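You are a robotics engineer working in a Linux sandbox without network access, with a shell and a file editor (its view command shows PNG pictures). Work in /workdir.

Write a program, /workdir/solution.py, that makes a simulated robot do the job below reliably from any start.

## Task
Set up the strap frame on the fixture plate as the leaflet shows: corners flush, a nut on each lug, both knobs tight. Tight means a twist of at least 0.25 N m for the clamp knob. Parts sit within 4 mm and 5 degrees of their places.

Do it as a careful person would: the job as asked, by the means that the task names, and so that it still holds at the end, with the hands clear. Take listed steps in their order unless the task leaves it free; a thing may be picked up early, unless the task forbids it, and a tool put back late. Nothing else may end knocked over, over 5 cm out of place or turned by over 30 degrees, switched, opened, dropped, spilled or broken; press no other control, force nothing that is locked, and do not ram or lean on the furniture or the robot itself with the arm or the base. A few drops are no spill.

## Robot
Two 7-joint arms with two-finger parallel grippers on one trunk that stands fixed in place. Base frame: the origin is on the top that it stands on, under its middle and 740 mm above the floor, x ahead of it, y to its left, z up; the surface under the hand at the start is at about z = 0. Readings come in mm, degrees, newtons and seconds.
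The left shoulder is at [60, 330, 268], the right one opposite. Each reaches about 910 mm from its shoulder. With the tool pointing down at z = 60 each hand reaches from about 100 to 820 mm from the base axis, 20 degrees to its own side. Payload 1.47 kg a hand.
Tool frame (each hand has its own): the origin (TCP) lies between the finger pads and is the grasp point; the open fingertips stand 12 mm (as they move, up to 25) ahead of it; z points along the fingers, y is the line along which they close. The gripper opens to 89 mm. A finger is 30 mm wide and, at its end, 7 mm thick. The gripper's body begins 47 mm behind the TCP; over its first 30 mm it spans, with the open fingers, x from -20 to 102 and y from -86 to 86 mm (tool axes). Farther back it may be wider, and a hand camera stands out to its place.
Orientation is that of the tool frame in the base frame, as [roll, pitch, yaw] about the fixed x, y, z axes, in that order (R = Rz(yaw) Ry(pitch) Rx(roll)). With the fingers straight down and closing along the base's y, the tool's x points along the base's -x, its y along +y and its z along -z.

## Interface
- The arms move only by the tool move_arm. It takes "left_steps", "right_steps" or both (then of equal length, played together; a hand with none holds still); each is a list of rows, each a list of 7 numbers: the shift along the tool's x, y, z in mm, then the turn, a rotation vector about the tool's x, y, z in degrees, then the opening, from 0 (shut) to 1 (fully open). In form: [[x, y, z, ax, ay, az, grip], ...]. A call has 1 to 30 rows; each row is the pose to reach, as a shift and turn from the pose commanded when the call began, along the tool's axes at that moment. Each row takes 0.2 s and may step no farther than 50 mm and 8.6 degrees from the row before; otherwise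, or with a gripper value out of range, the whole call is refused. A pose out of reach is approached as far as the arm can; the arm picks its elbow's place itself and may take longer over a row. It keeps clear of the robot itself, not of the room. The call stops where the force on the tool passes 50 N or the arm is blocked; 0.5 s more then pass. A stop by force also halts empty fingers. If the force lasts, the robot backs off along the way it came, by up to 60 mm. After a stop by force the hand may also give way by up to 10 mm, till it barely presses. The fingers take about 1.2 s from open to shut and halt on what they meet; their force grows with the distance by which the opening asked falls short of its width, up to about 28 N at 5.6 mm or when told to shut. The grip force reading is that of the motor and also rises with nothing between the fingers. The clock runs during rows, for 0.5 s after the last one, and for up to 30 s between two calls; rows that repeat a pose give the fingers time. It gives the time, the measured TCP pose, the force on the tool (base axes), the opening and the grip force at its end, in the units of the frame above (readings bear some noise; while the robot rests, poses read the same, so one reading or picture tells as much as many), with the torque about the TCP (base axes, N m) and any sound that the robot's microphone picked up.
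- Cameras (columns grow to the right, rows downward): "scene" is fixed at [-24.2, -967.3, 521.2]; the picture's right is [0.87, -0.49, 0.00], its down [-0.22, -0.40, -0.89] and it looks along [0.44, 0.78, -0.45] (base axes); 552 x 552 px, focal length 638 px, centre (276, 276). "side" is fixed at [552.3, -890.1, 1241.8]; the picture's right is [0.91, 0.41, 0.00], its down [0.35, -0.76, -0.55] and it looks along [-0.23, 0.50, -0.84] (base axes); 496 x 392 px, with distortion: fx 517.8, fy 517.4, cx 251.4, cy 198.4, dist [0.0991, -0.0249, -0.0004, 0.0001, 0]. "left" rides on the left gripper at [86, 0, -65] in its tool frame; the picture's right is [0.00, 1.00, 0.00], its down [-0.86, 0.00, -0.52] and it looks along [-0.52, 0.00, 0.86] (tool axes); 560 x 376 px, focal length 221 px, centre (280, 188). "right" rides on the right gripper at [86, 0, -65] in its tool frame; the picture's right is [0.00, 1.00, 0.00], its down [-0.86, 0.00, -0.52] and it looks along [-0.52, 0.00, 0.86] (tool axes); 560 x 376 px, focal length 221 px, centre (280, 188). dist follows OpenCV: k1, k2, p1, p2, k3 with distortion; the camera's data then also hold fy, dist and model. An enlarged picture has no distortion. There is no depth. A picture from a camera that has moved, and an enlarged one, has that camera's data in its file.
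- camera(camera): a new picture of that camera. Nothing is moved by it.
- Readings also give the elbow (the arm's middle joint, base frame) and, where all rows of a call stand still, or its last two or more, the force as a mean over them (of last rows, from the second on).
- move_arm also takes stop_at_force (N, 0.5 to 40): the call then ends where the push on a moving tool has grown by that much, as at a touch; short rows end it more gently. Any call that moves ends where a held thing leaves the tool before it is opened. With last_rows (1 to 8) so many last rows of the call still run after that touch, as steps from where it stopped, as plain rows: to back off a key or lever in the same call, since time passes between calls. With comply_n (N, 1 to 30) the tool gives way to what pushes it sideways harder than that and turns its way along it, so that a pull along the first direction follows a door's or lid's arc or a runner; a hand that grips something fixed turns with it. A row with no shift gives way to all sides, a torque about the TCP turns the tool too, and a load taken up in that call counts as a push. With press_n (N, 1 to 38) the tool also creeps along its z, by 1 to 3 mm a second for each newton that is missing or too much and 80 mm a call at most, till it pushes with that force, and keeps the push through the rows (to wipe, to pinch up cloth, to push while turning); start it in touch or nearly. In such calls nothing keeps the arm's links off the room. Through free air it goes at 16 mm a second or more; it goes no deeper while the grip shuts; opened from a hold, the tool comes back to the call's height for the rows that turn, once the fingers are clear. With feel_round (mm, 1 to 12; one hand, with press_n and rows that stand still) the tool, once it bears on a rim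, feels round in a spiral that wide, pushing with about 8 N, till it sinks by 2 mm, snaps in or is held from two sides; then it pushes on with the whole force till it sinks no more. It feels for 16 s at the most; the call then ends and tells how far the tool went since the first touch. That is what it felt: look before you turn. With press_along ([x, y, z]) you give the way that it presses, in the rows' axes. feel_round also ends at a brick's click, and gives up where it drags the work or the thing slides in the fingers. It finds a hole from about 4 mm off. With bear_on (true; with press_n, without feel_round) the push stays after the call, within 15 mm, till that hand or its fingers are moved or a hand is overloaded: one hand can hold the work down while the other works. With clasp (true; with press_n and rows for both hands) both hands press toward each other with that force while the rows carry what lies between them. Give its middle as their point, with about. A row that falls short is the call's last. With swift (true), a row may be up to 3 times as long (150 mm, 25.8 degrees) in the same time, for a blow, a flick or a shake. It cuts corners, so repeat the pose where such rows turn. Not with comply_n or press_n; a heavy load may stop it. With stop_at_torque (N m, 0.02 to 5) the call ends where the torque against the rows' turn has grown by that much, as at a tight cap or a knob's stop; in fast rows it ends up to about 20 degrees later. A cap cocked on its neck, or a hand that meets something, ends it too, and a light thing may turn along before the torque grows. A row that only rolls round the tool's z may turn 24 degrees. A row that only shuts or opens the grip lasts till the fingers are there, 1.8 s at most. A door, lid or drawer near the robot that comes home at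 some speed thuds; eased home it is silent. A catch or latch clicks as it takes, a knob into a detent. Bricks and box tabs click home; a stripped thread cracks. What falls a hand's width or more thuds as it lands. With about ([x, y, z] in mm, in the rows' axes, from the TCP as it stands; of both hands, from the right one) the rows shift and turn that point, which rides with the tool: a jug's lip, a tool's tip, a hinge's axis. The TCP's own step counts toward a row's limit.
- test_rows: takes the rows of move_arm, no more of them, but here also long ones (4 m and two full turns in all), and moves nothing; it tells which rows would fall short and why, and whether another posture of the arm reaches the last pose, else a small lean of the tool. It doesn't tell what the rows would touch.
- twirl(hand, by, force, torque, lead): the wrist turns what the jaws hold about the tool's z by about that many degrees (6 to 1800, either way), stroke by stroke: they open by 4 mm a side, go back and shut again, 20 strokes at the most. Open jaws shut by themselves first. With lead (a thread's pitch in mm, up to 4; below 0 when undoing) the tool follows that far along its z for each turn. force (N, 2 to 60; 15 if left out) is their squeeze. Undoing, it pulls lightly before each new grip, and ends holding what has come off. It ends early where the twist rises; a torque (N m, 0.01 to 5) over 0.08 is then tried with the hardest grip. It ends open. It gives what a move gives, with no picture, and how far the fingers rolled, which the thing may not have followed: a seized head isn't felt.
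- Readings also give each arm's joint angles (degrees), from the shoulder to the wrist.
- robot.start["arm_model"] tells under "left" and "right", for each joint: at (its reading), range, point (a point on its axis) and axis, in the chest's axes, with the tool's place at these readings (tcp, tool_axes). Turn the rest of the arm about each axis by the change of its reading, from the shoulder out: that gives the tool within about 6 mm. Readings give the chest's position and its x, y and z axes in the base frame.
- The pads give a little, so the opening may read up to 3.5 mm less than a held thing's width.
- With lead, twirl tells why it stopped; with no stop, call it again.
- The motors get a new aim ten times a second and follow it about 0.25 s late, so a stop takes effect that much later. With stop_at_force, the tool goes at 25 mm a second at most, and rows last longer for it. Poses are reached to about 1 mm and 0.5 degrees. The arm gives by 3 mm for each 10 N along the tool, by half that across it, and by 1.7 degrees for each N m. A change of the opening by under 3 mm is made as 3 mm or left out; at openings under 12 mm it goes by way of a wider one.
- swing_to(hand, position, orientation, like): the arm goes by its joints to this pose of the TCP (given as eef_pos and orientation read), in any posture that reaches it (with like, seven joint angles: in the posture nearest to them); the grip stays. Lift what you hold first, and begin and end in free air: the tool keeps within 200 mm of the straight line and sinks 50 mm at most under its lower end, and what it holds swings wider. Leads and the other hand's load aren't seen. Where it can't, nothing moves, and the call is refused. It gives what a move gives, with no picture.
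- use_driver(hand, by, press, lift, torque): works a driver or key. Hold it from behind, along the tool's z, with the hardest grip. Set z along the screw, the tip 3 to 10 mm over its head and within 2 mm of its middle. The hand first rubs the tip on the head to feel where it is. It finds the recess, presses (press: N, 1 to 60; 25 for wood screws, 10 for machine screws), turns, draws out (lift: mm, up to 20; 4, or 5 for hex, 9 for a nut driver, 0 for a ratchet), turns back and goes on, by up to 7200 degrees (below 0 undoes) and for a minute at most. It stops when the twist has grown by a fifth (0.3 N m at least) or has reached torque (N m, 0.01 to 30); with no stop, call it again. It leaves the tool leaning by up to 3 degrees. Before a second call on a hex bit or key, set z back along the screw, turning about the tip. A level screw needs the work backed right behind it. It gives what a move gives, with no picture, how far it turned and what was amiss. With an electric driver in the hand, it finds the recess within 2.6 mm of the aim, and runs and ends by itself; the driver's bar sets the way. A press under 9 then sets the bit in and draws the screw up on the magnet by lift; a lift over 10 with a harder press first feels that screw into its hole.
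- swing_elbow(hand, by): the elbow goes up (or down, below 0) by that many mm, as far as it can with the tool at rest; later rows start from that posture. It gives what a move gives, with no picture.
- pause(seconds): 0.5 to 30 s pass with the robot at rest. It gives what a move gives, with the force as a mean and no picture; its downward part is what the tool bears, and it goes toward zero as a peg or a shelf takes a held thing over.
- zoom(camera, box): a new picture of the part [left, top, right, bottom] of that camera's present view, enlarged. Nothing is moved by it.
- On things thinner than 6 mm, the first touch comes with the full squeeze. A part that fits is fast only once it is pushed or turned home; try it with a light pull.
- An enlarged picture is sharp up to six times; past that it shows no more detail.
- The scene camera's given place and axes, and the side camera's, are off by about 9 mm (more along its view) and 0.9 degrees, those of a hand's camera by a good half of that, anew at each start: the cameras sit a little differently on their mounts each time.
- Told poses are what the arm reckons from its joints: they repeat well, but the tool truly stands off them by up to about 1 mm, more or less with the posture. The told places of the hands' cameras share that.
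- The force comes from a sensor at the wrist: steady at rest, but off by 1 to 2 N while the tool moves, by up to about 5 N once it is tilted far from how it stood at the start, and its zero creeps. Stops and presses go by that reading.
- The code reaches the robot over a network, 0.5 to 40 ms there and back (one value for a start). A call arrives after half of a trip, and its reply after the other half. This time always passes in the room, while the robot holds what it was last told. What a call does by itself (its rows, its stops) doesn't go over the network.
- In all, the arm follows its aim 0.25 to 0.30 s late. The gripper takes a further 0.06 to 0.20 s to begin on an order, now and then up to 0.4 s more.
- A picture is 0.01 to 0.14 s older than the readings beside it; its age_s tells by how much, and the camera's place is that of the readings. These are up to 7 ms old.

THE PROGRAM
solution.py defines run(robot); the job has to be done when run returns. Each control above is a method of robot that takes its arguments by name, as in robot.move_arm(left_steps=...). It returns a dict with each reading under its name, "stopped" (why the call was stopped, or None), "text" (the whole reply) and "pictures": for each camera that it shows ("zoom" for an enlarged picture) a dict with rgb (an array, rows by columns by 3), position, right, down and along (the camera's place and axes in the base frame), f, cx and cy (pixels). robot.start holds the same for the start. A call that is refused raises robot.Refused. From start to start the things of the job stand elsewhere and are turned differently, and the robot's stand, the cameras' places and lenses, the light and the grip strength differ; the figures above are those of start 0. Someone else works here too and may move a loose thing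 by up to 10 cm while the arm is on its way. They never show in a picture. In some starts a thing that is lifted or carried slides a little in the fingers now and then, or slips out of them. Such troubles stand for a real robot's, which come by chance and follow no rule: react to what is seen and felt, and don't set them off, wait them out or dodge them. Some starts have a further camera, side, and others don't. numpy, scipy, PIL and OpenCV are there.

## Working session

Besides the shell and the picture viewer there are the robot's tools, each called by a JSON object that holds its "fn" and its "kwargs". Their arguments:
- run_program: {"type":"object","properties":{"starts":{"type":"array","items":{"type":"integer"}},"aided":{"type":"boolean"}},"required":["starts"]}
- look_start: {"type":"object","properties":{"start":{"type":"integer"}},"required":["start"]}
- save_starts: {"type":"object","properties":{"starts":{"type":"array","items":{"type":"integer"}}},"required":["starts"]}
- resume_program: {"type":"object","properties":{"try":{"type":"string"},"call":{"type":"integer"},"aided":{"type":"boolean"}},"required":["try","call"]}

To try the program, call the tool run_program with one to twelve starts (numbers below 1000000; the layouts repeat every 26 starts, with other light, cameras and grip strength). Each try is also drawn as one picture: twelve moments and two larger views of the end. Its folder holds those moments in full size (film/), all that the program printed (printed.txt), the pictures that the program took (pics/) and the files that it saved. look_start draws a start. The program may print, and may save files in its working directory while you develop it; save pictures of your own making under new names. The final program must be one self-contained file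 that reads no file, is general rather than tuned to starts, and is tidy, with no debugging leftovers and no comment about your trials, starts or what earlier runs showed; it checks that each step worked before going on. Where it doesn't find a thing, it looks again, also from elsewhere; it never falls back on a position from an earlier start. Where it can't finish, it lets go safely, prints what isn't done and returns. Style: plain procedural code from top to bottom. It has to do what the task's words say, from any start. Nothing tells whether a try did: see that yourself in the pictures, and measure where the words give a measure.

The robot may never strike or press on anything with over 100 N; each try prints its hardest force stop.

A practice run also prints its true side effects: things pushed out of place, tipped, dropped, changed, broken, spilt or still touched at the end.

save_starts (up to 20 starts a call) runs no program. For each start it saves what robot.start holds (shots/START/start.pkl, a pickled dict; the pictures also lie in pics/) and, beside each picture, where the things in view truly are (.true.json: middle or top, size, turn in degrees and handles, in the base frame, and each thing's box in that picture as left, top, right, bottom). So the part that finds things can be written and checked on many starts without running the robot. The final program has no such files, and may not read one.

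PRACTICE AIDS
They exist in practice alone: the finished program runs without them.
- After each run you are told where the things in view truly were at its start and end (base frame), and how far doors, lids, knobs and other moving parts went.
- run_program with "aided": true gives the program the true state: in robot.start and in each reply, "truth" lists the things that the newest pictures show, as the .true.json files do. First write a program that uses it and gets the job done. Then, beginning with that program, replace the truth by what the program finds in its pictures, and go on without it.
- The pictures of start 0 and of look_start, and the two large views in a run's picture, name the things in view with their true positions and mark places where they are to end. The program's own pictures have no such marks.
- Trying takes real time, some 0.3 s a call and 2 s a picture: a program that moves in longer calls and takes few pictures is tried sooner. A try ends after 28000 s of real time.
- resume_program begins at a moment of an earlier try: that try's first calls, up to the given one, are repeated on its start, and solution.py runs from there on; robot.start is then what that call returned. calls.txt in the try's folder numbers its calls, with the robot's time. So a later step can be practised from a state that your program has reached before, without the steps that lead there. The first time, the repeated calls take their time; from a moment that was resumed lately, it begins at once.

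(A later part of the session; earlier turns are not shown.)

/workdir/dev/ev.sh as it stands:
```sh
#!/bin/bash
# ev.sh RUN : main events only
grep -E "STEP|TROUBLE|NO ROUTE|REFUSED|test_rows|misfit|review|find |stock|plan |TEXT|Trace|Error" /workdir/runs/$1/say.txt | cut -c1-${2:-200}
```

```bash
cd /workdir; dev/ev.sh 017_start3 230 | grep -v -E "STEP|review" | head -90
```

```text
 101   200 stock 3 rack 0.87 [290.0 -419.8 -0.0|y-179.9 L0.0]; rail 0.46 [409.8 -444.1 0.0|y0.3 L0.0]; bar 0.90 [406.2 223.6 0.0|y-250.3 L0.0]; bar 0.85 [491.5 25.6 0.0|y-267.4 L0.0]; knob 0.85 [281.0 -636.5 0.0|y57.1 L0.0]; knob 
 130   231 find stop pin 4 ['0.81 [214.8 -195.4 0.0|y-0.2 L0.0]'] 5
 130   235 plan stop pin [110.7 -186.2 0.0|y-19.8 L0.0] 4s left cost 2.5 w25 pick [111.7 -183.4 41.9|y-109.8 L12.0] -> [405.6 -44.7 5.9|y-225.0 L0.0] tool [407.7 -46.8 47.8|y-225.0 L12.0] open 39/39 hover 0.0 
 165   266 misfit stop pin 0.88 [ 0.1 -0.2  0.2] 0.0
 165   266 plan stop pin [494.9 -479.0 0.0|y-2.1 L0.0] 0s right cost 0.5 w25 pick [494.9 -479.0 42.2|y-197.1 L0.0] -> [405.7 -194.7 5.9|y-165.0 L0.0] tool [405.7 -194.7 48.1|y-165.0 L0.0] open 39/39 hover 0.0 
 198   293 misfit stop pin 0.75 [0.2 0.2 0.6] 0.0
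 198   293 plan stop pin [214.8 -195.4 0.0|y-0.2 L0.0] 0s left cost 1.3 w25 pick [209.8 -195.4 42.2|y-180.2 L0.0] -> [255.6 -44.8 5.9|y-240.0 L0.0] tool [253.1 -40.5 48.1|y-240.0 L0.0] open 39/39 hover 0.0 
 234   320 misfit stop pin 0.84 [ 0.3 -0.4  0.7] 0.0
 272   343 find stop pin 4 ['0.70 [452.3 -270.6 12.5|y-4.3 L90.0]'] 39
 272   344 plan stop pin [452.3 -270.6 12.5|y-4.4 L90.0] 1s None 40
 272   345 plan stop pin [452.3 -270.6 12.5|y-4.4 L90.0] 1s None 41
 272   380 plan stop pin [452.3 -270.6 12.5|y-4.4 L90.0] 35s right cost 3.7 w25 pick [480.2 -272.8 26.7|y-4.4 L0.0] -> [281.0 115.0 12.5|y-180.0 L90.0] tool [253.0 115.0 26.7|y-180.0 L0.0] open 39/39 hover 0.0 
 293   411    REFUSED swing_to it found no way there; nothing moved
 296   412    REFUSED swing_to it found no way there; nothing moved
 296   412    NO ROUTE right [242.1 164.5 138.1|y-249.3 L25.0]
 297   412    REFUSED swing_to it found no way there; nothing moved
 300   413    REFUSED swing_to it found no way there; nothing moved
 300   413    NO ROUTE right [226.6 155.3 138.1|y-229.3 L25.0]
 328   428 find stop pin 4 ['0.70 [280.1 114.9 12.5|y-179.8 L90.0]'] 48
 328   432 plan stop pin [280.1 114.9 12.5|y-179.8 L90.0] 3s right cost 8.1 w25 pick [234.5 114.8 30.9|y0.2 L30.0] -> [255.7 -194.8 5.9|y-270.0 L0.0] tool [255.7 -176.4 51.5|y-270.0 L60.0] open 39/39 hover 0.0 
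 340   443    REFUSED swing_to it found no way there; nothing moved
 343   445    REFUSED swing_to it found no way there; nothing moved
 343   445    NO ROUTE right [254.9 -149.7 150.0|y-270.0 L60.0]
 343   445 TROUBLE the right arm does not reach there
 351   453 plan stop pin [260.4 115.0 0.0|y0.0 L0.0] 0s left cost 1.5 w25 pick [260.4 115.0 42.2|y-225.0 L0.0] -> [255.7 -194.8 5.9|y-255.0 L0.0] tool [255.7 -194.8 48.1|y-255.0 L0.0] open 39/39 hover 0.0 
 391   490 misfit stop pin 0.75 [ 0.1 -0.6  0.8] 0.0
 391   490 plan locating pin [626.5 -435.1 0.0|y0.0 L0.0] 0s right cost 1.1 w8 pick [626.5 -435.1 47.0|y-195.0 L0.0] -> [355.6 5.3 3.9|y-135.0 L0.0] tool [355.6 5.3 50.8|y-135.0 L0.0] open 22/22 hover 0.0 
 411   508 TROUBLE the locating pin has slipped out of the fingers
 434   521 find locating pin 3 ['0.82 [626.2 -434.7 -0.0|y1.1 L0.0]'] 70
 434   521 plan locating pin [626.2 -434.7 -0.0|y1.1 L0.0] 0s right cost 0.9 w8 pick [626.2 -434.7 47.0|y-193.9 L0.0] -> [355.6 5.3 3.9|y-135.0 L0.0] tool [355.6 5.3 50.8|y-135.0 L0.0] open 22/22 hover 0.0 
 462   548 misfit locating pin 0.79 [0.1 0.4 0.1] 0.0
 462   549 plan locating pin [490.6 -124.6 0.0|y1.5 L0.0] 1s right cost 1.6 w8 pick [490.6 -124.6 47.0|y-148.5 L0.0] -> [305.8 -244.8 3.9|y-165.0 L0.0] tool [305.8 -244.8 50.8|y-165.0 L0.0] open 22/22 hover 0.0 
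 486   569 misfit locating pin 0.90 [0.4 0.2 1. ] 0.0
 486   583 plan long tube [102.8 217.1 -0.0|y13.9 L0.0] 13s right cost 7.6 w25 pick [137.4 225.7 31.3|y13.9 L36.0] -> [380.7 -119.7 17.9|y-270.0 L0.0] tool [380.6 -84.0 49.2|y-270.0 L36.0] open 39/39 hover 0.0 
 498   599    REFUSED swing_to it found no way there; nothing moved
 520   622 misfit long tube 0.60 [ 0.3  1.8 -0. ] 0.1
 520   622 plan long tube [379.9 -117.3 17.9|y-270.0 L0.2] 0s right cost 0.5 w25 pick [379.9 -117.4 48.7|y-90.0 L0.2] -> [379.9 -117.3 17.9|y-90.0 L0.2] tool [379.9 -117.4 48.7|y-90.0 L0.2] open 39/39 hover 0.0 
 540   638 misfit long tube 0.80 [-1.1 -0.3  0. ] 0.2
 576   665 find long tube 4 ['0.48 [409.9 337.6 0.0|y-181.8 L0.0]'] 112
 576   666 plan long tube [409.9 337.6 0.0|y-181.8 L0.0] 0s left cost 0.6 w25 pick [409.9 337.6 30.7|y-181.8 L0.0] -> [280.7 -119.8 17.9|y-270.0 L0.0] tool [280.7 -119.8 48.6|y-270.0 L0.0] open 39/39 hover 0.0 
 602   693 misfit long tube 0.84 [ 0.1 -2.   0. ] 0.1
 602   693 plan long tube [281.7 -122.1 17.9|y-269.8 L0.1] 0s left cost 0.7 w25 pick [281.6 -122.1 48.7|y-269.8 L0.1] -> [281.7 -122.1 17.9|y-269.8 L0.1] tool [281.6 -122.1 48.7|y-269.8 L0.1] open 39/39 hover 0.0 
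 622   709 misfit long tube 0.83 [ 0.1  0.4 -0. ] 0.3
 622   710 plan short tube [160.8 18.4 0.0|y-265.1 L0.0] 0s right cost 1.2 w25 pick [160.8 18.4 30.7|y-85.1 L0.0] -> [330.6 -28.5 17.9|y-180.0 L0.0] tool [330.6 -28.5 48.6|y-180.0 L0.0] open 39/39 hover 2.5 
 661   747 misfit short tube 0.85 [-1.5  0.  -0. ] 0.2
 661   747 plan short tube [327.9 -28.0 17.8|y0.3 L0.1] 0s right cost 1.3 w25 pick [327.9 -28.0 53.5|y-179.7 L0.1] -> [327.9 -28.0 17.8|y-179.7 L0.1] tool [327.9 -28.0 53.5|y-179.7 L0.1] open 39/39 hover 0.0 
 678   761 misfit short tube 0.86 [0.2 0.4 0. ] 0.3
 678   761 plan short tube [525.5 172.9 -0.0|y8.6 L0.0] 0s left cost 1.9 w25 pick [525.5 172.9 30.7|y-171.4 L0.0] -> [330.7 -210.9 17.9|y-180.0 L0.0] tool [330.7 -210.9 48.6|y-180.0 L0.0] open 39/39 hover 2.5 
 712   794 misfit short tube 0.83 [-0.5 -0.5  0. ] 0.1
 712   794 plan lug [410.4 -351.8 15.0|y0.1 L0.0] 0s right cost 1.2 w58 pick [410.4 -351.8 35.2|y-269.9 L0.0] -> [355.6 5.3 17.9|y0.0 L0.0] tool [355.6 5.3 38.1|y-90.0 L0.0] open 72/72 hover 2.5 
 747   834 misfit lug 0.95 [ 1.   0.4 -0.4] 0.1
 747   834 plan lug [410.1 -413.7 15.0|y0.1 L0.0] 0s right cost 2.0 w58 pick [410.1 -413.7 35.2|y-269.9 L0.0] -> [305.8 -244.8 17.9|y0.0 L0.0] tool [305.8 -244.8 38.1|y-90.0 L0.0] open 72/72 hover 2.5 
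 775   865 misfit lug 0.90 [ 0.9 -0.6  0.1] 0.0
 775   865 plan nut [477.9 -410.9 0.0|y5.8 L0.0] 0s right cost 1.8 w17 pick [477.9 -410.9 25.6|y-174.2 L0.0] -> [355.6 5.3 23.9|y-180.0 L0.0] tool [355.6 5.3 49.5|y-180.0 L0.0] open 31/24 hover 0.0 
 796   917    TEXT ["right joints allow a turn about the tool's z of: [130.0, -270.0]", 'the right tool went since the first touch: [0.2, -0.9, -11.1]', 'stopped in row 1 (right hand): it sank and bears again, or is held from two 
 804   941    TEXT ["right joints allow a turn about the tool's z of: [130.0, -260.0]", 'the right tool went since the first touch: [-0.1, -1.5, 0.3]', 'stopped in row 1 (right hand): it sank and bears again, or is held from two s
 812   965    TEXT ["right joints allow a turn about the tool's z of: [130.0, -260.0]", 'the right tool went since the first touch: [0.4, -1.5, 0.3]', 'stopped in row 1 (right hand): it sank and bears again, or is held from two si
 813   967 TROUBLE the nut does not go into its place
 851   992 plan nut [153.4 -179.8 -0.0|y24.2 L0.0] 0s left cost 2.2 w17 pick [153.4 -179.8 25.6|y84.2 L0.0] -> [355.6 5.3 23.9|y-180.0 L0.0] tool [355.6 5.3 49.5|y-180.0 L0.0] open 31/24 hover 0.0 
 861  1000    REFUSED swing_to it found no way there; nothing moved
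 861  1000    NO ROUTE left [153.4 -179.8 150.0|y84.2 L0.0]
 861  1000 TROUBLE the left arm does not reach there
 861  1000 plan nut [153.4 -179.8 -0.0|y24.2 L0.0] 0s left cost 1.9 w17 pick [153.4 -179.8 25.6|y-215.8 L0.0] -> [355.6 5.3 23.9|y-180.0 L0.0] tool [355.6 5.3 49.5|y-180.0 L0.0] open 31/24 hover 0.0 
 885  1024 misfit nut 0.61 [ 0.  -0.5  0.8] 0.4
 885  1026 plan nut [259.6 105.1 0.1|y-120.0 L0.4] 2s right cost 2.9 w17 pick [259.5 105.0 25.6|y-120.0 L0.4] -> [305.8 -244.8 23.9|y-180.0 L0.0] tool [305.8 -244.8 49.5|y-180.0 L0.0] open 31/24 hover 0.0 
 917  1066    TEXT ["right joints allow a turn about the tool's z of: [180.0, -240.0]", 'the right tool went since the first touch: [-0.6, -1.1, -11.0]', 'stopped in row 1 (right hand): it sank and bears again, or is held from two
 921  1069 misfit nut 0.74 [-0.1 -0.8  1.3] 0.8
 950  1084 plan bar [406.2 223.6 0.0|y-250.3 L0.0] 0s left cost 1.0 w22 pick [406.2 223.6 26.1|y-250.3 L0.0] -> [330.6 -69.7 42.9|y-180.0 L0.0] tool [330.6 -69.7 69.0|y-180.0 L0.0] open 36/36 hover 0.0 
 984  1117 misfit bar 0.85 [ 0.2 -0.8 -0.2] 0.1
 984  1117 plan bar [491.5 25.6 0.0|y-267.4 L0.0] 0s left cost 1.3 w22 pick [491.5 25.6 26.1|y-267.4 L0.0] -> [330.7 -169.7 42.9|y-180.0 L0.0] tool [330.7 -169.7 69.0|y-180.0 L0.0] open 36/36 hover 0.0 
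1009  1142 misfit bar 0.85 [ 0.3 -0.7 -0.3] 0.2
1009  1143 plan washer [410.3 -521.7 15.0|y0.2 L0.0] 0s right cost 1.2 w28 pick [410.3 -521.7 37.9|y-269.8 L0.0] -> [330.6 -69.7 52.9|y-135.0 L0.0] tool [330.6 -69.7 75.8|y-135.0 L0.0] open 42/42 hover 2.5 
1045  1182 misfit washer 0.78 [ 0.   0.1 -0.1] 0.0
1045  1182 plan washer [410.3 -471.6 15.0|y1.2 L0.0] 0s right cost 1.4 w28 pick [410.3 -471.6 37.9|y-268.8 L0.0] -> [330.7 -169.7 52.9|y-150.0 L0.0] tool [330.7 -169.7 75.8|y-150.0 L0.0] open 42/42 hover 2.5 
1068  1240    TEXT ["right joints allow a turn about the tool's z of: [220.0, -220.0]", 'the right tool went since the first touch: [0.1, -0.8, 0.1]', 'stopped in row 1 (right hand): it sank and bears again, or is held from two si
1072  1244 misfit washer 0.74 [-0.1 -0.4  0.2] 0.0
1101  1263 plan short tube [329.5 -21.3 17.9|y-3.9 L0.1] 2s right cost 2.5 w25 pick [324.5 -21.0 53.7|y-183.9 L0.1] -> [250.0 130.0 0.0|y-120.0 L0.0] tool [247.5 125.7 35.7|y-120.0 L0.0] open 32/39 hover 0.0 
1106  1269 TROUBLE the short tube has been moved
1106  1285 plan short tube [328.6 -31.3 17.9|y-3.9 L0.1] 16s right cost 4.8 w25 pick [312.2 -30.2 63.0|y-183.9 L6.1] -> [250.0 130.0 0.0|y-120.0 L0.0] tool [241.8 115.8 45.1|y-120.0 L6.0] open 32/39 hover 0.0 
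1125  1335 plan short tube [330.4 -207.5 17.8|y-3.2 L0.1] 21s right cost 5.9 w25 pick [351.7 -208.8 62.4|y-183.2 L5.9] -> [330.6 -28.5 17.9|y-180.0 L0.0] tool [352.0 -28.5 62.4|y-180.0 L6.0] open 32/32 hover 0.0 
1134  1352 TROUBLE the fingers met something on their way down to the short tube
1164  1372 find short tube 4 ['0.48 [252.4 -148.2 17.9|y-269.8 L0.0]'] 315
1193  1392 find short tube 4 ['0.65 [330.7 -207.8 17.9|y-183.2 L0.0]'] 317
1193  1411 plan short tube [330.7 -207.8 17.8|y-3.2 L0.1] 18s right cost 5.8 w25 pick [352.0 -209.1 62.4|y-183.2 L5.9] -> [330.6 -28.5 17.9|y-180.0 L0.0] tool [352.0 -28.5 62.4|y-180.0 L6.0] open 32/32 hover 0.0 
1202  1427 TROUBLE the fingers met something on their way down to the short tube
1232  1447 find short tube 4 ['0.48 [252.4 -148.2 17.9|y-270.0 L0.0]'] 321
1261  1467 find short tube 4 ['0.63 [330.5 -208.0 17.9|y-183.2 L0.0]'] 323
1261  1486 plan short tube [330.6 -207.9 17.8|y-3.2 L0.1] 19s right cost 5.8 w25 pick [351.9 -209.2 62.4|y-183.2 L5.9] -> [330.6 -28.5 17.9|y-180.0 L0.0] tool [352.0 -28.5 62.4|y-180.0 L6.0] open 32/32 hover 0.0 
1270  1503 TROUBLE the fingers met something on their way down to the short tube
1300  1522 find short tube 4 ['0.47 [252.4 -148.5 17.9|y-269.9 L0.0]'] 327
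```

```bash
cd /workdir; awk '$1>=599 && $1<=623' runs/017_start5/say.txt | cut -c1-200; grep review runs/017_start{3,6}/say.txt | grep -E "short|lug|nut" | cut -c1-120
```

```text
 599   772    fit 168 <genexpr> nut share 0.68 d [ 0.6  0.3 -0.1] [ 0.  -0.  -1.4]
 599   772    fit 169 <genexpr> nut share 0.68 d [ 0.6  0.3 -0.1] [  0.    0.  -21.1]
 599   772    fit 170 <genexpr> nut share 0.67 d [ 0.6  0.3 -0.1] [-0.  -0.  18.4]
 599   772 misfit nut 0.68 [ 0.6  0.3 -0.1] 1.4
 599   772 STEP 13 nut [ -25. -125.] 171
 599   772 plan nut [494.9 205.1 0.0|y20.3 L0.0] 0s left cost 1.7 w17 pick [494.9 205.1 25.6|y-219.7 L0.0] -> [305.4 54.0 24.3|y-180.0 L0.0] tool [305.4 54.0 49.9|y-180.0 L0.0] open 31/24 hover 0.0 
 600   773       swing l [494.9 205.8 149.8] F [-0.8 -0.8 -0.9] w 24.4 0.0 t740   
 601   774          err [-0.   0.8 -0.1] 0.2
 603   775       move_ l [494.9 204.9 149.8] F [-1.  -0.7 -0.8] w 45.2 0.0 t742   
 603   775          err [-0.  -0.2 -0.2] 0.2
 604   776    fit 172 sight nut share 0.66 d [-0.2  0.7  0. ] [ 0.   0.  -0.5]
 604   776    fit 173 sight nut share 0.12 d [11.6 -7.3  0. ] [0.  0.  8.6]
 605   776       move_ l [494.3 206.   50.1] F [-0.8 -0.9 -0.6] w 45.2 0.1 t744   
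 605   776          err [-0.4  0.2 -0.5] 0.1
 606   777    fit 174 sight nut share 0.80 d [-0.2  0.2  0. ] [ 0.   0.  -0.1]
 607   777       move_ l [494.1 205.9  51. ] F [-0.9 -0.9 -0.8] w 31.3 0.1 t745   
 607   777          err [-0.4 -0.1  0.4] 0.2
 608   779       move_ l [494.4 206.   25.5] F [-0.9 -0.7 -1.1] w 31.3 0.1 t747 {'stop_at_force': 4}  
 608   779          err [-0.1 -0.  -0.1] 0.2
 609   780       move_ l [494.4 206.   25.5] F [-0.8 -0.7 -0.9] w 16.8 24.6 t749   
 609   780          err [-0.1 -0.  -0.1] 0.2
 610   782       move_ l [493.7 206.4 150. ] F [-0.8 -0.8 -1. ] w 16.8 25.4 t751   
 610   782          err [-0.8  0.4  0. ] 0.2
 611   784       swing l [305.5  54.  149.5] F [-0.4 -0.7 -1. ] w 16.8 24.7 t753   
 612   785          err [ 0.3  0.  -0.3] 0.2
 614   786    fit 175 plate_seen plate share 0.88 d [-0.3  0.1  0. ] [ 0.1 -0.1 -0. ]
 615   786    fit 176 check_hold nut share 0.78 d [ 0.1  0.8 -1. ] [ 0.  -0.1 -0. ]
 615   786    fit 177 check_hold nut share 0.79 d [ 0.2  0.  -0.2] [ 0. -0. -0.]
 616   788       move_ l [305.9  55.2  99. ] F [-0.7 -1.  -1. ] w 16.8 24.9 t755   
 616   788          err [0.5 0.  0. ] 0.2
 617   788    fit 178 check_hold nut share 0.81 d [ 0.4 -0.2 -0. ] [-0.   0.  -0.1]
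 617   788    fit 179 check_hold nut share 0.81 d [ 0.1 -0.  -0.1] [-0.   0.1 -0. ]
 618   791       move_ l [305.2  54.8  80.5] F [-0.9 -1.1 -1. ] w 16.8 24.9 t757 {'stop_at_force': 6}  
 618   791          err [ 0.1 -0.2 -0.5] 0.2
 619   795       move_ l [305.8  54.9  49.1] F [-2.2  0.7  4.9] w 16.8 24.7 t761 {'stop_at_force': 10}  
 619   795          err [ 0.7 -0.1  2.1] 0.2
 620   798       move_ l [305.8  54.9  49.1] F [-1.  -1.4 -1.1] w 24.4 0.2 t762   
 620   798          err [ 0.7 -0.1  2.1] 0.2
 621   799       move_ l [305.2  55.1 150.3] F [-1.  -0.8 -1.2] w 24.4 0.0 t764   
 621   799          err [0.3 0.3 0.3] 0.2
 622   799    fit 180 plate_seen plate share 0.88 d [-0.6  0.5 -0.3] [ 0.1 -0.  -0. ]
 623   800    fit 181 <genexpr> nut share 0.64 d [ 0.4 -0.5  0.4] [-0.  0. -0.]
 623   800    fit 182 <genexpr> nut share 0.65 d [ 0.4 -0.5  0.4] [ -0.    0.  -19.7]
 623   800    fit 183 <genexpr> nut share 0.64 d [ 0.4 -0.5  0.4] [-0.   0.  19.8]
 623   800 misfit nut 0.65 [ 0.4 -0.5  0.4] 0.3
runs/017_start3/say.txt: 851   991    review lug 0.94 [ 0.4 -0.6 -0.5] 1.3
runs/017_start3/say.txt: 851   991    review lug 0.90 [ 0.7 -1.  -0.4] 0.3
runs/017_start3/say.txt: 851   991    review short tube 0.43 [-0.8  7.8  0. ] 2.9
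runs/017_start3/say.txt: 851   991    review short tube 0.67 [-0.8 -0.3 -0. ] 0.2
runs/017_start3/say.txt: 950  1083    review lug 0.80 [-0.  1.  0.] 0.3
runs/017_start3/say.txt: 950  1083    review lug 0.90 [-0.5 -0.8 -0.2] 0.4
runs/017_start3/say.txt: 950  1083    review short tube 0.45 [ 0.  6. -0.] 5.5
runs/017_start3/say.txt: 950  1083    review short tube 0.44 [ 0.  -8.1  0. ] 3.6
runs/017_start3/say.txt: 950  1084    review nut 0.78 [-0.3 -0.5  0.4] 1.2
runs/017_start3/say.txt: 950  1084    review nut 0.77 [-0.1 -0.5  0.1] 0.5
runs/017_start3/say.txt:1101  1260    review lug 0.74 [-0.   0.7  0.3] 0.1
runs/017_start3/say.txt:1101  1260    review lug 0.87 [-0.6 -0.7  0.3] 0.3
runs/017_start3/say.txt:1101  1261    review short tube 0.46 [-0.2  6.9  0. ] 4.0
runs/017_start3/say.txt:1101  1261    review short tube 0.70 [ 0.6  3.1 -0. ] 3.2
runs/017_start3/say.txt:1101  1261    review nut 0.79 [-0.3 -0.3  0.8] 0.2
runs/017_start3/say.txt:1101  1261    review nut 0.71 [ 0.1 -0.6  0.3] 3.8
runs/017_start6/say.txt: 920  1032    review lug 0.87 [ 0.1  0.4 -0.3] 0.1
runs/017_start6/say.txt: 920  1032    review lug 0.87 [-0.7 -0.5 -0.6] 0.9
runs/017_start6/say.txt: 920  1032    review short tube 0.49 [-0.   9.1 -0. ] 0.9
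runs/017_start6/say.txt: 920  1032    review short tube 0.51 [-1.  -6.4 -0. ] 2.8
runs/017_start6/say.txt: 920  1033    review nut 0.69 [ 0.2 -0.2  0. ] 1.6
runs/017_start6/say.txt: 920  1033    review nut 0.71 [-0.5 -0.2  0. ] 0.1
runs/017_start6/say.txt:1178  1266    review lug 0.89 [ 0.1  0.3 -0.3] 0.1
runs/017_start6/say.txt:1178  1266    review lug 0.87 [-0.4 -1.1 -0.3] 1.0
runs/017_start6/say.txt:1178  1266    review short tube 0.79 [-0.3  0.6  0. ] 0.2
runs/017_start6/say.txt:1178  1266    review short tube 0.53 [ 0.3  8.9 -0. ] 0.4
runs/017_start6/say.txt:1178  1267    review nut 0.72 [ 0.3 -0.3  0.2] 1.5
runs/017_start6/say.txt:1178  1267    review nut 0.74 [-0.3 -0.   0.4] 0.5
runs/017_start6/say.txt:1333  1645    review lug 0.85 [0.  0.6 0.6] 0.7
runs/017_start6/say.txt:1333  1645    review lug 0.84 [-0.5 -0.9  0.4] 0.4
runs/017_start6/say.txt:1333  1645    review short tube 0.60 [-0.2  0.5 -0. ] 0.6
runs/017_start6/say.txt:1333  1645    review short tube 0.68 [-0.5 -0.9 -0. ] 0.3
runs/017_start6/say.txt:1333  1645    review nut 0.79 [ 0.1 -0.7  1.1] 0.9
runs/017_start6/say.txt:1333  1646    review nut 0.81 [-0.3 -0.4 -0.2] 0.1
```

```bash
cd /workdir; for s in 6 10 12; do echo == $s; dev/ev.sh 017_start$s 215 | grep -v -E "STEP|review" | grep -B2 -A2 -E "TROUBLE|REFUSED|NO ROUTE" | head -70; done
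```

```text
== 6
 158   312 misfit stop pin 0.77 [0.  0.1 0.2] 0.0
 158   312 plan stop pin [540.3 -300.3 0.0|y-2.1 L0.0] 0s right cost 0.4 w25 pick [540.3 -300.3 42.2|y-182.1 L0.0] -> [256.2 53.8 6.1|y-120.0 L0.0] tool [256.2 53.8 48.3|y-120.0 L0.0] open 39/39 hover 0.0 
 165   316 TROUBLE the stop pin is not where it was
 195   334 find stop pin 4 ['0.76 [517.5 -398.1 12.5|y77.4 L90.0]'] 30
 195   335 plan stop pin [499.6 -107.1 0.0|y-15.0 L0.0] 0s right cost 0.5 w25 pick [499.6 -107.1 42.2|y-150.0 L0.0] -> [256.2 53.8 6.1|y-120.0 L0.0] tool [256.2 53.8 48.3|y-120.0 L0.0] open 39/39 hover 0.0 
--
 248   372 find stop pin 4 ['0.75 [517.6 -398.0 12.5|y77.3 L90.0]'] 43
 248   378 plan stop pin [517.6 -398.0 12.5|y77.3 L90.0] 5s right cost 7.4 w25 pick [526.1 -360.3 30.9|y-102.7 L30.0] -> [256.3 -96.2 6.1|y-240.0 L0.0] tool [247.1 -80.3 44.7|y-240.0 L60.0] open 39/39 hover 0.0 
 261   392 TROUBLE the stop pin has slipped out of the fingers
 290   409 find stop pin 4 ['0.83 [526.4 -174.3 12.5|y-181.6 L90.0]'] 47
 319   429 find stop pin 4 ['0.73 [526.5 -174.4 12.5|y-181.7 L90.0]'] 50
--
 404   532 misfit locating pin 0.86 [-0.1 -0.5  1.2] 0.0
 404   539 plan long tube [95.7 166.4 0.0|y25.6 L0.0] 7s left cost 5.6 w25 pick [85.2 161.3 32.6|y25.6 L30.0] -> [381.3 -21.1 18.1|y-270.0 L0.0] tool [381.3 -32.8 50.7|y-270.0 L30.0] open 39/39 hover 0.0 
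 404   539    NO ROUTE left [53.5 146.1 150.0|y25.6 L30.0]
 404   539 TROUBLE the left arm does not reach there
 404   548 plan long tube [95.7 166.4 0.0|y25.6 L0.0] 9s left cost 6.4 w25 pick [91.4 164.3 30.8|y-154.4 L30.0] -> [381.3 -21.1 18.1|y-270.0 L0.0] tool [381.3 -16.3 48.9|y-270.0 L30.0] open 39/39 hover 0.0 
 404   548    NO ROUTE left [59.2 148.8 150.0|y-154.4 L30.0]
 404   548 TROUBLE the left arm does not reach there
 404   557 plan long tube [95.7 166.4 0.0|y25.6 L0.0] 8s right cost 6.6 w25 pick [111.2 173.8 36.2|y-154.4 L36.0] -> [381.3 -21.1 18.1|y-270.0 L0.0] tool [381.3 -38.3 54.3|y-270.0 L36.0] open 39/39 hover 0.0 
 426   588    NO ROUTE right [380.3 -58.6 150.0|y-270.0 L36.0]
 426   588 TROUBLE the right arm does not reach there
 434   596 plan long tube [309.5 266.7 0.0|y-262.5 L0.0] 0s right cost 1.0 w25 pick [309.5 266.7 30.7|y-82.5 L0.0] -> [381.3 -21.1 18.1|y-90.0 L0.0] tool [381.3 -21.1 48.8|y-90.0 L0.0] open 39/39 hover 0.0 
 462   622 misfit long tube 0.81 [0.3 1.3 0. ] 0.0
--
 891  1017 misfit nut 0.71 [-0.1 -0.2  1.2] 1.1
 920  1033 plan short tube [330.2 78.8 18.1|y-0.9 L0.0] 0s right cost 1.8 w25 pick [325.2 78.8 53.8|y-180.9 L0.0] -> [130.0 80.0 0.0|y-90.0 L0.0] tool [130.0 75.0 35.7|y-90.0 L0.0] open 39/39 hover 0.0 
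 925  1038 TROUBLE the short tube has been moved
 925  1038 plan short tube [330.2 68.9 18.1|y-0.0 L0.0] 0s right cost 1.7 w25 pick [330.3 68.9 53.8|y-180.0 L0.0] -> [130.0 80.0 0.0|y-90.0 L0.0] tool [130.0 80.0 35.7|y-90.0 L0.0] open 39/39 hover 0.0 
 944  1053 plan short tube [329.3 -119.1 18.0|y-2.7 L0.0] 0s right cost 2.1 w25 pick [334.4 -119.3 53.8|y-182.7 L0.0] -> [331.2 70.0 18.1|y0.0 L0.0] tool [326.2 70.0 53.8|y0.0 L0.0] open 39/39 hover 0.0 
 949  1056 TROUBLE the short tube has been moved
 949  1056 plan short tube [329.4 -108.9 18.0|y-2.8 L0.0] 1s right cost 2.2 w25 pick [329.5 -108.9 53.8|y-182.8 L0.0] -> [331.2 70.0 18.1|y-180.0 L0.0] tool [331.2 70.0 53.8|y-180.0 L0.0] open 32/39 hover 0.0 
 974  1077 misfit short tube 0.84 [0.1 1.4 0. ] 0.1
--
1149  1250 misfit washer 0.87 [-0.1  0.2 -0.2] 0.0
1178  1268 plan short tube [330.4 78.6 18.0|y-0.4 L0.1] 1s left cost 2.0 w25 pick [325.4 78.6 53.8|y-180.4 L0.1] -> [330.4 78.6 18.0|y-180.4 L0.1] tool [325.4 78.6 53.8|y-180.4 L0.1] open 39/39 hover 0.0 
1193  1281 TROUBLE the short tube has been moved
1193  1300 plan short tube [332.2 69.5 18.0|y0.2 L0.1] 19s left cost 5.2 w25 pick [348.6 69.6 63.1|y-179.8 L6.1] -> [332.2 69.5 18.0|y-179.8 L0.1] tool [348.6 69.6 63.1|y-179.8 L6.1] open 32/32 hover 0.0 
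1210  1323 misfit short tube 0.82 [-0.1 -0.8  0. ] 0.3
== 10
 105   240 stock 3 rack 0.87 [290.1 -118.5 0.0|y-180.0 L0.0]; rail 0.46 [409.8 -135.6 0.0|y0.2 L0.0]; bar 0.76 [434.3 471.8 0.0|y9.1 L0.0]; bar 0.75 [118.8 449.9 0.0|y55.3 L0.0]; knob 0.84 [191.9 -40.0 0.0|y49.3 L0.
 105   240 plan stop pin [163.0 -121.3 -0.0|y-5.7 L0.0] 0s left cost 0.5 w25 pick [163.0 -121.3 42.2|y-260.7 L0.0] -> [405.5 255.6 6.1|y-195.0 L0.0] tool [405.5 255.6 48.3|y-195.0 L0.0] open 39/39 hover 0.0 
 129   275 TROUBLE the stop pin has slipped out of the fingers
 158   295 find stop pin 4 ['0.80 [364.5 12.6 12.5|y-104.0 L90.0]'] 8
 158   296 plan stop pin [139.6 16.4 0.0|y-1.3 L0.0] 0s left cost 0.6 w25 pick [139.6 16.4 42.2|y-256.3 L0.0] -> [405.5 255.6 6.1|y-195.0 L0.0] tool [405.5 255.6 48.3|y-195.0 L0.0] open 39/39 hover 0.0 
--
 539   655 misfit short tube 0.88 [-1.   0.1 -0. ] 0.3
 539   655 plan short tube [502.9 151.1 0.0|y-188.5 L0.0] 0s left cost 1.3 w25 pick [502.9 151.1 30.7|y-188.5 L0.0] -> [330.5 89.4 18.1|y-180.0 L0.0] tool [330.5 89.4 48.8|y-180.0 L0.0] open 39/39 hover 2.5 
 546   660 TROUBLE the short tube is not where it was
 576   686 find short tube 4 ['0.75 [529.8 209.9 0.0|y-184.3 L0.0]'] 124
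 576   688 plan short tube [529.8 209.9 0.0|y-184.3 L0.0] 2s left cost 2.7 w25 pick [509.9 211.4 30.1|y-184.3 L6.0] -> [330.5 89.4 18.1|y-0.0 L0.0] tool [350.3 89.4 48.2|y-0.0 L6.0] open 39/39 hover 0.0 
--
 622   740 misfit short tube 0.89 [-0.9  0.6  0. ] 0.2
 622   740 plan lug [410.2 -50.6 15.0|y-179.9 L0.0] 0s left cost 1.8 w58 pick [410.2 -50.6 35.2|y-269.9 L0.0] -> [355.5 305.6 18.1|y-180.0 L0.0] tool [355.5 305.6 38.3|y90.0 L0.0] open 72/72 hover 2.5 
 633   750 TROUBLE the lug has slipped out of the fingers
 663   773 find lug 4 ['0.83 [414.0 -52.1 15.0|y0.6 L0.0]'] 147
 663   773 plan lug [414.0 -52.1 15.0|y0.6 L0.0] 0s left cost 1.8 w58 pick [414.0 -52.1 35.2|y-269.4 L0.0] -> [355.5 305.6 18.1|y-180.0 L0.0] tool [355.5 305.6 38.3|y90.0 L0.0] open 72/72 hover 2.5 
 674   785 TROUBLE the lug has slipped out of the fingers
 703   805 find lug 4 ['0.82 [413.8 -51.3 15.0|y0.2 L0.0]'] 152
 703   805 plan lug [413.8 -51.3 15.0|y0.2 L0.0] 0s left cost 1.8 w58 pick [413.8 -51.3 35.2|y-269.8 L0.0] -> [355.5 305.6 18.1|y-180.0 L0.0] tool [355.5 305.6 38.3|y90.0 L0.0] open 72/72 hover 2.5 
--
 781   896 misfit lug 0.91 [ 0.2  0.3 -0.7] 0.3
 781   898 plan nut [575.2 -154.0 -0.0|y40.5 L0.0] 1s right cost 2.8 w17 pick [575.2 -154.0 25.6|y-139.5 L0.0] -> [355.5 305.6 24.1|y-180.0 L0.0] tool [355.5 305.6 49.7|y-180.0 L0.0] open 31/24 hover 0.0 
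 788   902 TROUBLE the nut is not where it was
 818   921 find nut 4 ['0.86 [575.2 -154.3 -0.0|y40.8 L0.0]'] 183
 818   922 plan nut [514.8 67.4 0.0|y-10.7 L0.0] 1s left cost 2.7 w17 pick [514.8 67.4 25.6|y-250.7 L0.0] -> [355.5 305.6 24.1|y-180.0 L0.0] tool [355.5 305.6 49.7|y-180.0 L0.0] open 31/24 hover 0.0 
 832   936 TROUBLE the nut is not where it was
 861   954 find nut 4 ['0.83 [515.2 66.0 -0.0|y48.9 L0.0]'] 187
 861   956 plan nut [575.2 -154.3 -0.0|y40.8 L0.0] 2s right cost 3.0 w17 pick [575.2 -154.3 25.6|y-139.2 L0.0] -> [355.5 305.6 24.1|y-180.0 L0.0] tool [355.5 305.6 49.7|y-180.0 L0.0] open 31/24 hover 0.0 
 875   968 TROUBLE the nut is not where it was
 905   989 find nut 4 ['0.85 [575.4 -154.3 0.0|y40.7 L0.0]'] 192
 905   990 plan nut [515.2 66.0 -0.0|y48.9 L0.0] 1s left cost 2.7 w17 pick [515.2 66.0 25.6|y-251.1 L0.0] -> [355.5 305.6 24.1|y-180.0 L0.0] tool [355.5 305.6 49.7|y-180.0 L0.0] open 31/24 hover 0.0 
 917  1001 TROUBLE the nut is not where it was
 946  1019 find nut 4 ['0.85 [515.2 65.9 0.0|y-10.4 L0.0]'] 196
 946  1020 plan nut [515.2 65.9 -0.0|y49.4 L0.0] 1s left cost 2.5 w17 pick [515.2 65.9 25.6|y-250.6 L0.0] -> [355.5 305.6 24.1|y-180.0 L0.0] tool [355.5 305.6 49.7|y-180.0 L0.0] open 31/24 hover 0.0 
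 951  1025 TROUBLE the nut is not where it was
 980  1043 find nut 4 ['0.85 [515.2 66.1 0.0|y-10.4 L0.0]'] 200
 980  1044 plan nut [575.4 -154.3 0.0|y40.8 L0.0] 1s right cost 3.0 w17 pick [575.4 -154.3 25.6|y-139.2 L0.0] -> [355.5 305.6 24.1|y-180.0 L0.0] tool [355.5 305.6 49.7|y-180.0 L0.0] open 31/24 hover 0.0 
 994  1056 TROUBLE the nut is not where it was
1024  1073 find nut 4 ['0.85 [575.3 -154.3 -0.0|y41.2 L0.0]'] 205
1024  1074 plan nut [575.3 -154.3 -0.0|y41.2 L0.0] 1s right cost 2.8 w17 pick [575.3 -154.3 25.6|y-138.8 L0.0] -> [355.5 305.6 24.1|y-180.0 L0.0] tool [355.5 305.6 49.7|y-180.0 L0.0] open 31/24 hover 0.0 
1031  1079 TROUBLE the nut is not where it was
1061  1097 find nut 4 ['0.86 [575.3 -154.3 -0.0|y40.8 L0.0]'] 210
1061  1099 plan nut [515.2 66.1 -0.0|y49.3 L0.0] 1s left cost 2.7 w17 pick [515.2 66.1 25.6|y-250.7 L0.0] -> [355.5 305.6 24.1|y-180.0 L0.0] tool [355.5 305.6 49.7|y-180.0 L0.0] open 31/24 hover 0.0 
1075  1112 TROUBLE the nut is not where it was
1104  1129 find nut 4 ['0.86 [515.3 65.9 0.0|y-10.5 L0.0]'] 214
1104  1130 plan nut [515.3 65.9 0.0|y49.3 L0.0] 1s left cost 2.5 w17 pick [515.3 65.9 25.6|y-250.7 L0.0] -> [355.5 305.6 24.1|y-180.0 L0.0] tool [355.5 305.6 49.7|y-180.0 L0.0] open 31/24 hover 0.0 
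1109  1135 TROUBLE the nut is not where it was
1138  1153 find nut 4 ['0.84 [515.2 66.0 0.0|y-11.0 L0.0]'] 218
1138  1154 plan nut [575.3 -154.3 0.0|y40.9 L0.0] 1s right cost 3.0 w17 pick [575.3 -154.3 25.6|y-139.1 L0.0] -> [355.5 305.6 24.1|y-180.0 L0.0] tool [355.5 305.6 49.7|y-180.0 L0.0] open 31/24 hover 0.0 
1152  1168 TROUBLE the nut is not where it was
1182  1188 find nut 4 ['0.86 [575.3 -154.2 0.0|y41.0 L0.0]'] 223
1182  1189 plan nut [575.3 -154.2 0.0|y41.0 L0.0] 1s right cost 2.8 w17 pick [575.3 -154.2 25.6|y-139.0 L0.0] -> [355.5 305.6 24.1|y-180.0 L0.0] tool [355.5 305.6 49.7|y-180.0 L0.0] open 31/24 hover 0.0 
1189  1195 TROUBLE the nut is not where it was
== 12
 103   228 stock 3 rack 0.86 [290.5 -218.2 0.0|y-180.0 L0.0]; rail 0.48 [410.4 -235.4 0.0|y0.5 L0.0]; bar 0.92 [511.4 244.6 0.0|y-263.1 L0.0]; bar 0.92 [492.2 436.8 0.0|y-202.8 L0.0]; knob 0.84 [279.6 -381.6 0.0|y61
 103   230 plan stop pin [191.2 -285.5 0.0|y2.7 L0.0] 3s left cost 3.2 w25 pick [195.1 -287.5 41.5|y-207.3 L18.0] -> [405.9 155.8 6.0|y-210.0 L0.0] tool [409.7 153.6 47.5|y-210.0 L18.0] open 39/39 hover 0.0 
 117   254    REFUSED swing_to it found no way there; nothing moved
 117   254    NO ROUTE left [213.0 -296.8 150.0|y-207.3 L18.0]
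 117   254 TROUBLE the left arm does not reach there
 117   255 plan stop pin [191.2 -285.5 0.0|y2.7 L0.0] 2s left cost 3.0 w25 pick [195.5 -286.5 41.5|y-192.3 L18.0] -> [405.9 155.8 6.0|y-210.0 L0.0] tool [409.7 153.6 47.5|y-210.0 L18.0] open 39/39 hover 0.0 
 118   256    REFUSED swing_to it found no way there; nothing moved
 121   257    REFUSED swing_to it found no way there; nothing moved
 121   257    NO ROUTE left [215.1 -290.8 150.0|y-192.3 L18.0]
 121   257 TROUBLE the left arm does not reach there
 121   259 plan stop pin [191.2 -285.5 0.0|y2.7 L0.0] 2s left cost 3.1 w25 pick [195.6 -285.3 41.5|y-177.3 L18.0] -> [405.9 155.8 6.0|y-210.0 L0.0] tool [409.7 153.6 47.5|y-210.0 L18.0] open 39/39 hover 0.0 
 146   278 misfit stop pin 0.93 [ 0.5 -0.2  0.3] 0.0
--
 259   409    TEXT ["right joints allow a turn about the tool's z of: [30.0, -360.0]", 'the right tool went since the first touch: [0.5, 1.0, 0.0]', 'stopped in row 1 (right hand): it sank and bears again, or is hel
 267   423    TEXT ["right joints allow a turn about the tool's z of: [30.0, -360.0]", 'the right tool went since the first touch: [-0.4, -2.1, 0.2]', 'stopped in row 1 (right hand): it sank and bears again, or is h
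 268   423 TROUBLE the stop pin does not go into its place
 270   425    REFUSED swing_to it found no way there; nothing moved
 273   427    REFUSED swing_to it found no way there; nothing moved
 273   427    NO ROUTE right [200.5 49.9 150.0|y-0.0 L49.0]
 273   427 TROUBLE the right arm does not reach there
 283   442 plan stop pin [524.4 -255.0 0.0|y-60.0 L0.4] 0s right cost 0.4 w25 pick [524.2 -254.8 42.3|y-165.0 L0.4] -> [255.9 5.8 6.0|y-120.0 L0.0] tool [255.9 5.8 48.2|y-120.0 L0.0] open 39/39 hover 0.0 
 304   462    TEXT ["right joints allow a turn about the tool's z of: [170.0, -180.0]", 'the right tool went since the first touch: [-0.2, -0.2, -10.1]', 'stopped in row 1 (right hand): it sank and bears again, or i
--
 365   519 misfit locating pin 0.85 [ 0.2 -0.6  1. ] 0.0
 365   521 plan long tube [193.5 262.0 0.0|y87.2 L0.0] 2s right cost 3.8 w25 pick [193.2 256.4 29.8|y-92.8 L18.0] -> [380.9 80.8 18.0|y-90.0 L0.0] tool [380.9 75.2 47.8|y-90.0 L18.0] open 39/39 hover 0.0 
 377   532    REFUSED swing_to it found no way there; nothing moved
 377   532    NO ROUTE right [192.1 234.1 150.0|y-92.8 L18.0]
 377   532 TROUBLE the right arm does not reach there
 377   536 plan long tube [193.5 262.0 0.0|y87.2 L0.0] 4s right cost 4.4 w25 pick [191.2 216.2 30.6|y-92.8 L6.0] -> [380.9 80.8 18.0|y-90.0 L0.0] tool [380.9 34.9 48.6|y-90.0 L6.0] open 39/39 hover 0.0 
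 378   538    REFUSED swing_to it found no way there; nothing moved
 381   539    REFUSED swing_to it found no way there; nothing moved
 381   539    NO ROUTE right [190.9 208.7 150.0|y-92.8 L6.0]
 381   539 TROUBLE the right arm does not reach there
 381   542 plan long tube [193.5 262.0 0.0|y87.2 L0.0] 3s right cost 4.5 w25 pick [193.2 256.4 29.8|y87.2 L18.0] -> [380.9 80.8 18.0|y-90.0 L0.0] tool [380.9 86.4 47.8|y-90.0 L18.0] open 39/39 hover 0.0 
 409   574 misfit long tube 0.81 [ 0.1 -1.7  0. ] 0.1
--
 678   854 find nut 4 ['0.78 [527.7 -21.8 0.0|y32.2 L0.0]'] 187
 678   855 plan nut [527.7 -21.8 0.0|y32.3 L0.0] 1s left cost 2.2 w17 pick [527.7 -21.8 25.6|y-267.7 L0.0] -> [305.8 -44.2 24.0|y-180.0 L0.0] tool [305.8 -44.2 49.6|y-180.0 L0.0] open 31/24 hover 0.0 
 683   859 TROUBLE the nut is not where it was
 712   874 find nut 4 ['0.82 [527.7 -21.9 0.0|y32.4 L0.0]'] 190
 712   875 plan nut [527.7 -21.9 0.0|y32.1 L0.0] 1s left cost 2.2 w17 pick [527.7 -21.9 25.6|y-267.9 L0.0] -> [305.8 -44.2 24.0|y-180.0 L0.0] tool [305.8 -44.2 49.6|y-180.0 L0.0] open 31/24 hover 0.0 
 717   880 TROUBLE the nut is not where it was
 746   895 find nut 4 ['0.82 [527.7 -21.9 0.0|y31.7 L0.0]'] 194
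 746   896 plan nut [527.7 -21.9 0.0|y32.0 L0.0] 1s left cost 2.2 w17 pick [527.7 -21.9 25.6|y-268.0 L0.0] -> [305.8 -44.2 24.0|y-180.0 L0.0] tool [305.8 -44.2 49.6|y-180.0 L0.0] open 31/24 hover 0.0 
 751   901 TROUBLE the nut is not where it was
 780   918 find nut 4 ['0.83 [527.7 -21.9 0.0|y32.2 L0.0]'] 198
 780   918 plan nut [527.7 -21.9 0.0|y31.9 L0.0] 1s left cost 2.2 w17 pick [527.7 -21.9 25.6|y-268.1 L0.0] -> [305.8 -44.2 24.0|y-180.0 L0.0] tool [305.8 -44.2 49.6|y-180.0 L0.0] open 31/24 hover 0.0 
 785   923 TROUBLE the nut is not where it was
 814   939 find nut 4 ['0.81 [527.6 -22.0 0.0|y31.2 L0.0]'] 202
 814   939 plan nut [527.6 -22.0 0.0|y30.9 L0.0] 1s left cost 2.2 w17 pick [527.6 -22.0 25.6|y-269.1 L0.0] -> [305.8 -44.2 24.0|y-180.0 L0.0] tool [305.8 -44.2 49.6|y-180.0 L0.0] open 31/24 hover 0.0 
 819   944 TROUBLE the nut is not where it was
 848   960 find nut 4 ['0.83 [527.7 -21.9 0.0|y32.5 L0.0]'] 206
 848   961 plan nut [527.7 -21.9 0.0|y32.3 L0.0] 1s left cost 2.2 w17 pick [527.7 -21.9 25.6|y-267.7 L0.0] -> [305.8 -44.2 24.0|y-180.0 L0.0] tool [305.8 -44.2 49.6|y-180.0 L0.0] open 31/24 hover 0.0 
 853   966 TROUBLE the nut is not where it was
 882   980 find nut 4 ['0.84 [527.7 -21.9 0.0|y32.5 L0.0]'] 210
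 882   980 plan nut [527.7 -21.9 0.0|y32.1 L0.0] 1s left cost 2.2 w17 pick [527.7 -21.9 25.6|y-267.9 L0.0] -> [305.8 -44.2 24.0|y-180.0 L0.0] tool [305.8 -44.2 49.6|y-180.0 L0.0] open 31/24 hover 0.0 
 887   985 TROUBLE the nut is not where it was
 916   999 find nut 4 ['0.83 [527.8 -22.0 0.0|y31.4 L0.0]'] 214
 916  1000 plan nut [527.8 -22.0 0.0|y31.7 L0.0] 1s left cost 2.2 w17 pick [527.8 -22.0 25.6|y-268.3 L0.0] -> [305.8 -44.2 24.0|y-180.0 L0.0] tool [305.8 -44.2 49.6|y-180.0 L0.0] open 31/24 hover 0.0 
 921  1005 TROUBLE the nut is not where it was
 950  1019 find nut 4 ['0.83 [527.6 -22.0 0.0|y31.7 L0.0]'] 218
 950  1020 plan nut [527.6 -22.0 0.0|y31.4 L0.0] 1s left cost 2.2 w17 pick [527.6 -22.0 25.6|y-268.6 L0.0] -> [305.8 -44.2 24.0|y-180.0 L0.0] tool [305.8 -44.2 49.6|y-180.0 L0.0] open 31/24 hover 0.0 
 955  1024 TROUBLE the nut is not where it was
```

```bash
cd /workdir; awk '$1>=781 && $1<=790' runs/017_start10/say.txt | cut -c1-160; awk '$1>=678 && $1<=684' runs/017_start12/say.txt | cut -c1-160; cat dev/fits.py; sed -n '/def crop/,$p' dev/t_off.py
```

```text
 781   896    fit 178 <genexpr> lug share 0.91 d [ 0.2  0.3 -0.7] [ 0.  -0.   0.3]
 781   896 misfit lug 0.91 [ 0.2  0.3 -0.7] 0.3
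 781   896 STEP 12 nut [ 25. 125.] 179
 781   898 plan nut [575.2 -154.0 -0.0|y40.5 L0.0] 1s right cost 2.8 w17 pick [575.2 -154.0 25.6|y-139.5 L0.0] -> [355.5 305.6 24.1|y-180.0 L0.0] tool [355.5 30
 782   899       swing r [ 576.3 -155.4  150.4] F [-0.3  0.5 -0.1] w 71.6 0.0 t846   
 783   900          err [ 0.3 -0.2  0.5] 0.1
 785   901       move_ r [ 575.5 -154.2  150.4] F [-0.1  0.5  0.1] w 44.8 0.0 t848   
 785   901          err [ 0.3 -0.2  0.4] 0.1
 786   901    fit 180 sight nut share 0.72 d [-0.1 -0.4  0. ] [0.  0.  0.5]
 786   901    fit 181 sight nut share 0.72 d [ 0. -0.  0.] [0. 0. 0.]
 787   902       move_ r [ 575.7 -155.3   50.8] F [0.1 0.4 0. ] w 44.8 0.1 t849   
 787   902          err [ 0.6 -1.   0.2] 0.1
 788   902    fit 182 sight nut share 0.78 d [-0.5 -0.3  0. ] [ 0.  0. -0.]
 788   902 TROUBLE the nut is not where it was
 789   903       move_ r [ 574.6 -155.   150.1] F [-0.3  0.4 -0.1] w 44.8 0.1 t851   
 789   903          err [-0.5 -0.7  0.1] 0.1
 790   904       move_ r [ 574.8 -154.8  150.3] F [-0.1  0.4 -0.1] w 0.0 19.5 t853   
 790   904          err [-0.3 -0.5  0.3] 0.1
 678   854 find nut 4 ['0.78 [527.7 -21.8 0.0|y32.2 L0.0]'] 187
 678   855 plan nut [527.7 -21.8 0.0|y32.3 L0.0] 1s left cost 2.2 w17 pick [527.7 -21.8 25.6|y-267.7 L0.0] -> [305.8 -44.2 24.0|y-180.0 L0.0] tool [305.8 -44.2 
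 679   858       swing l [528.3 -21.9 149.4] F [ 0.4  0.1 -0.6] w 0.0 20.9 t824   
 680   858          err [ 0.2  0.2 -0.5] 0.2
 682   859       move_ l [527.9 -21.6 149.5] F [ 0.3  0.3 -0.3] w 44.7 0.1 t826   
 682   859          err [ 0.2  0.2 -0.5] 0.2
 683   859    fit 188 sight nut share 0.71 d [ 0.2 -0.   0. ] [ 0.   0.  -0.5]
 683   859    fit 189 sight nut share 0.71 d [ 0. -0.  0.] [ 0.  0. -0.]
 683   859 TROUBLE the nut is not where it was
 684   860       move_ l [527.9 -21.6 149.4] F [ 0.6  0.2 -0.2] w 0.0 22.6 t828   
 684   860          err [ 0.2  0.2 -0.6] 0.2
# fits.py RUN k1 k2 ... : draws saved fits
exec(open('/workdir/dev/t_lib.py').read())
ims=[]; ks=sys.argv[2:]; size=300 if len(ks)>8 else 420
for k in ks:
    r,k=(k.split(':') if ':' in k else (sys.argv[1],k)); d=get(r,int(k)); im=crop(d['views'][0],dict(kind=d['kind'],pose=d['T']),d['others'],size=size,pad=1.5 if SHAPES[d['kind']]['radius']<50 else 1.15)
    cv2.putText(im,'%s %.2f'%(k,d['share']),(4,16),0,.55,(255,255,0),1); ims.append(im)
sheet(ims,5 if len(ks)>8 else 4)
def crop(v,thing,others=(),size=400,draw=True,pad=1.25):
    m=SHAPES[thing['kind']]; c=pixels(v,middle_of(thing)); r=v['f']*m['radius']*pad/apply(inv(v['eye']),middle_of(thing))[2]; k=size/2/r
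    M=np.array([[k,0,size/2-k*(c[0]-.5)-.5],[0,k,size/2-k*(c[1]-.5)-.5]]); im=cv2.warpAffine(v['rgb'],M,(size,size),flags=cv2.INTER_CUBIC)
    im=(255*(im/255.)**0.7).astype(np.uint8)
    if draw:
        for p in (outline(v,m,thing['pose'],others)[1]-c)*k+size/2: cv2.circle(im,(int(p[0]),int(p[1])),1,(0,255,0),-1)
    return im
def sheet(ims,cols,name='m1.png'):
    ims=list(ims)+[np.zeros_like(ims[0])]*(-len(ims)%cols)
    Image.fromarray(np.vstack([np.hstack(ims[i:i+cols]) for i in range(0,len(ims),cols)])).save('/workdir/'+name)
```

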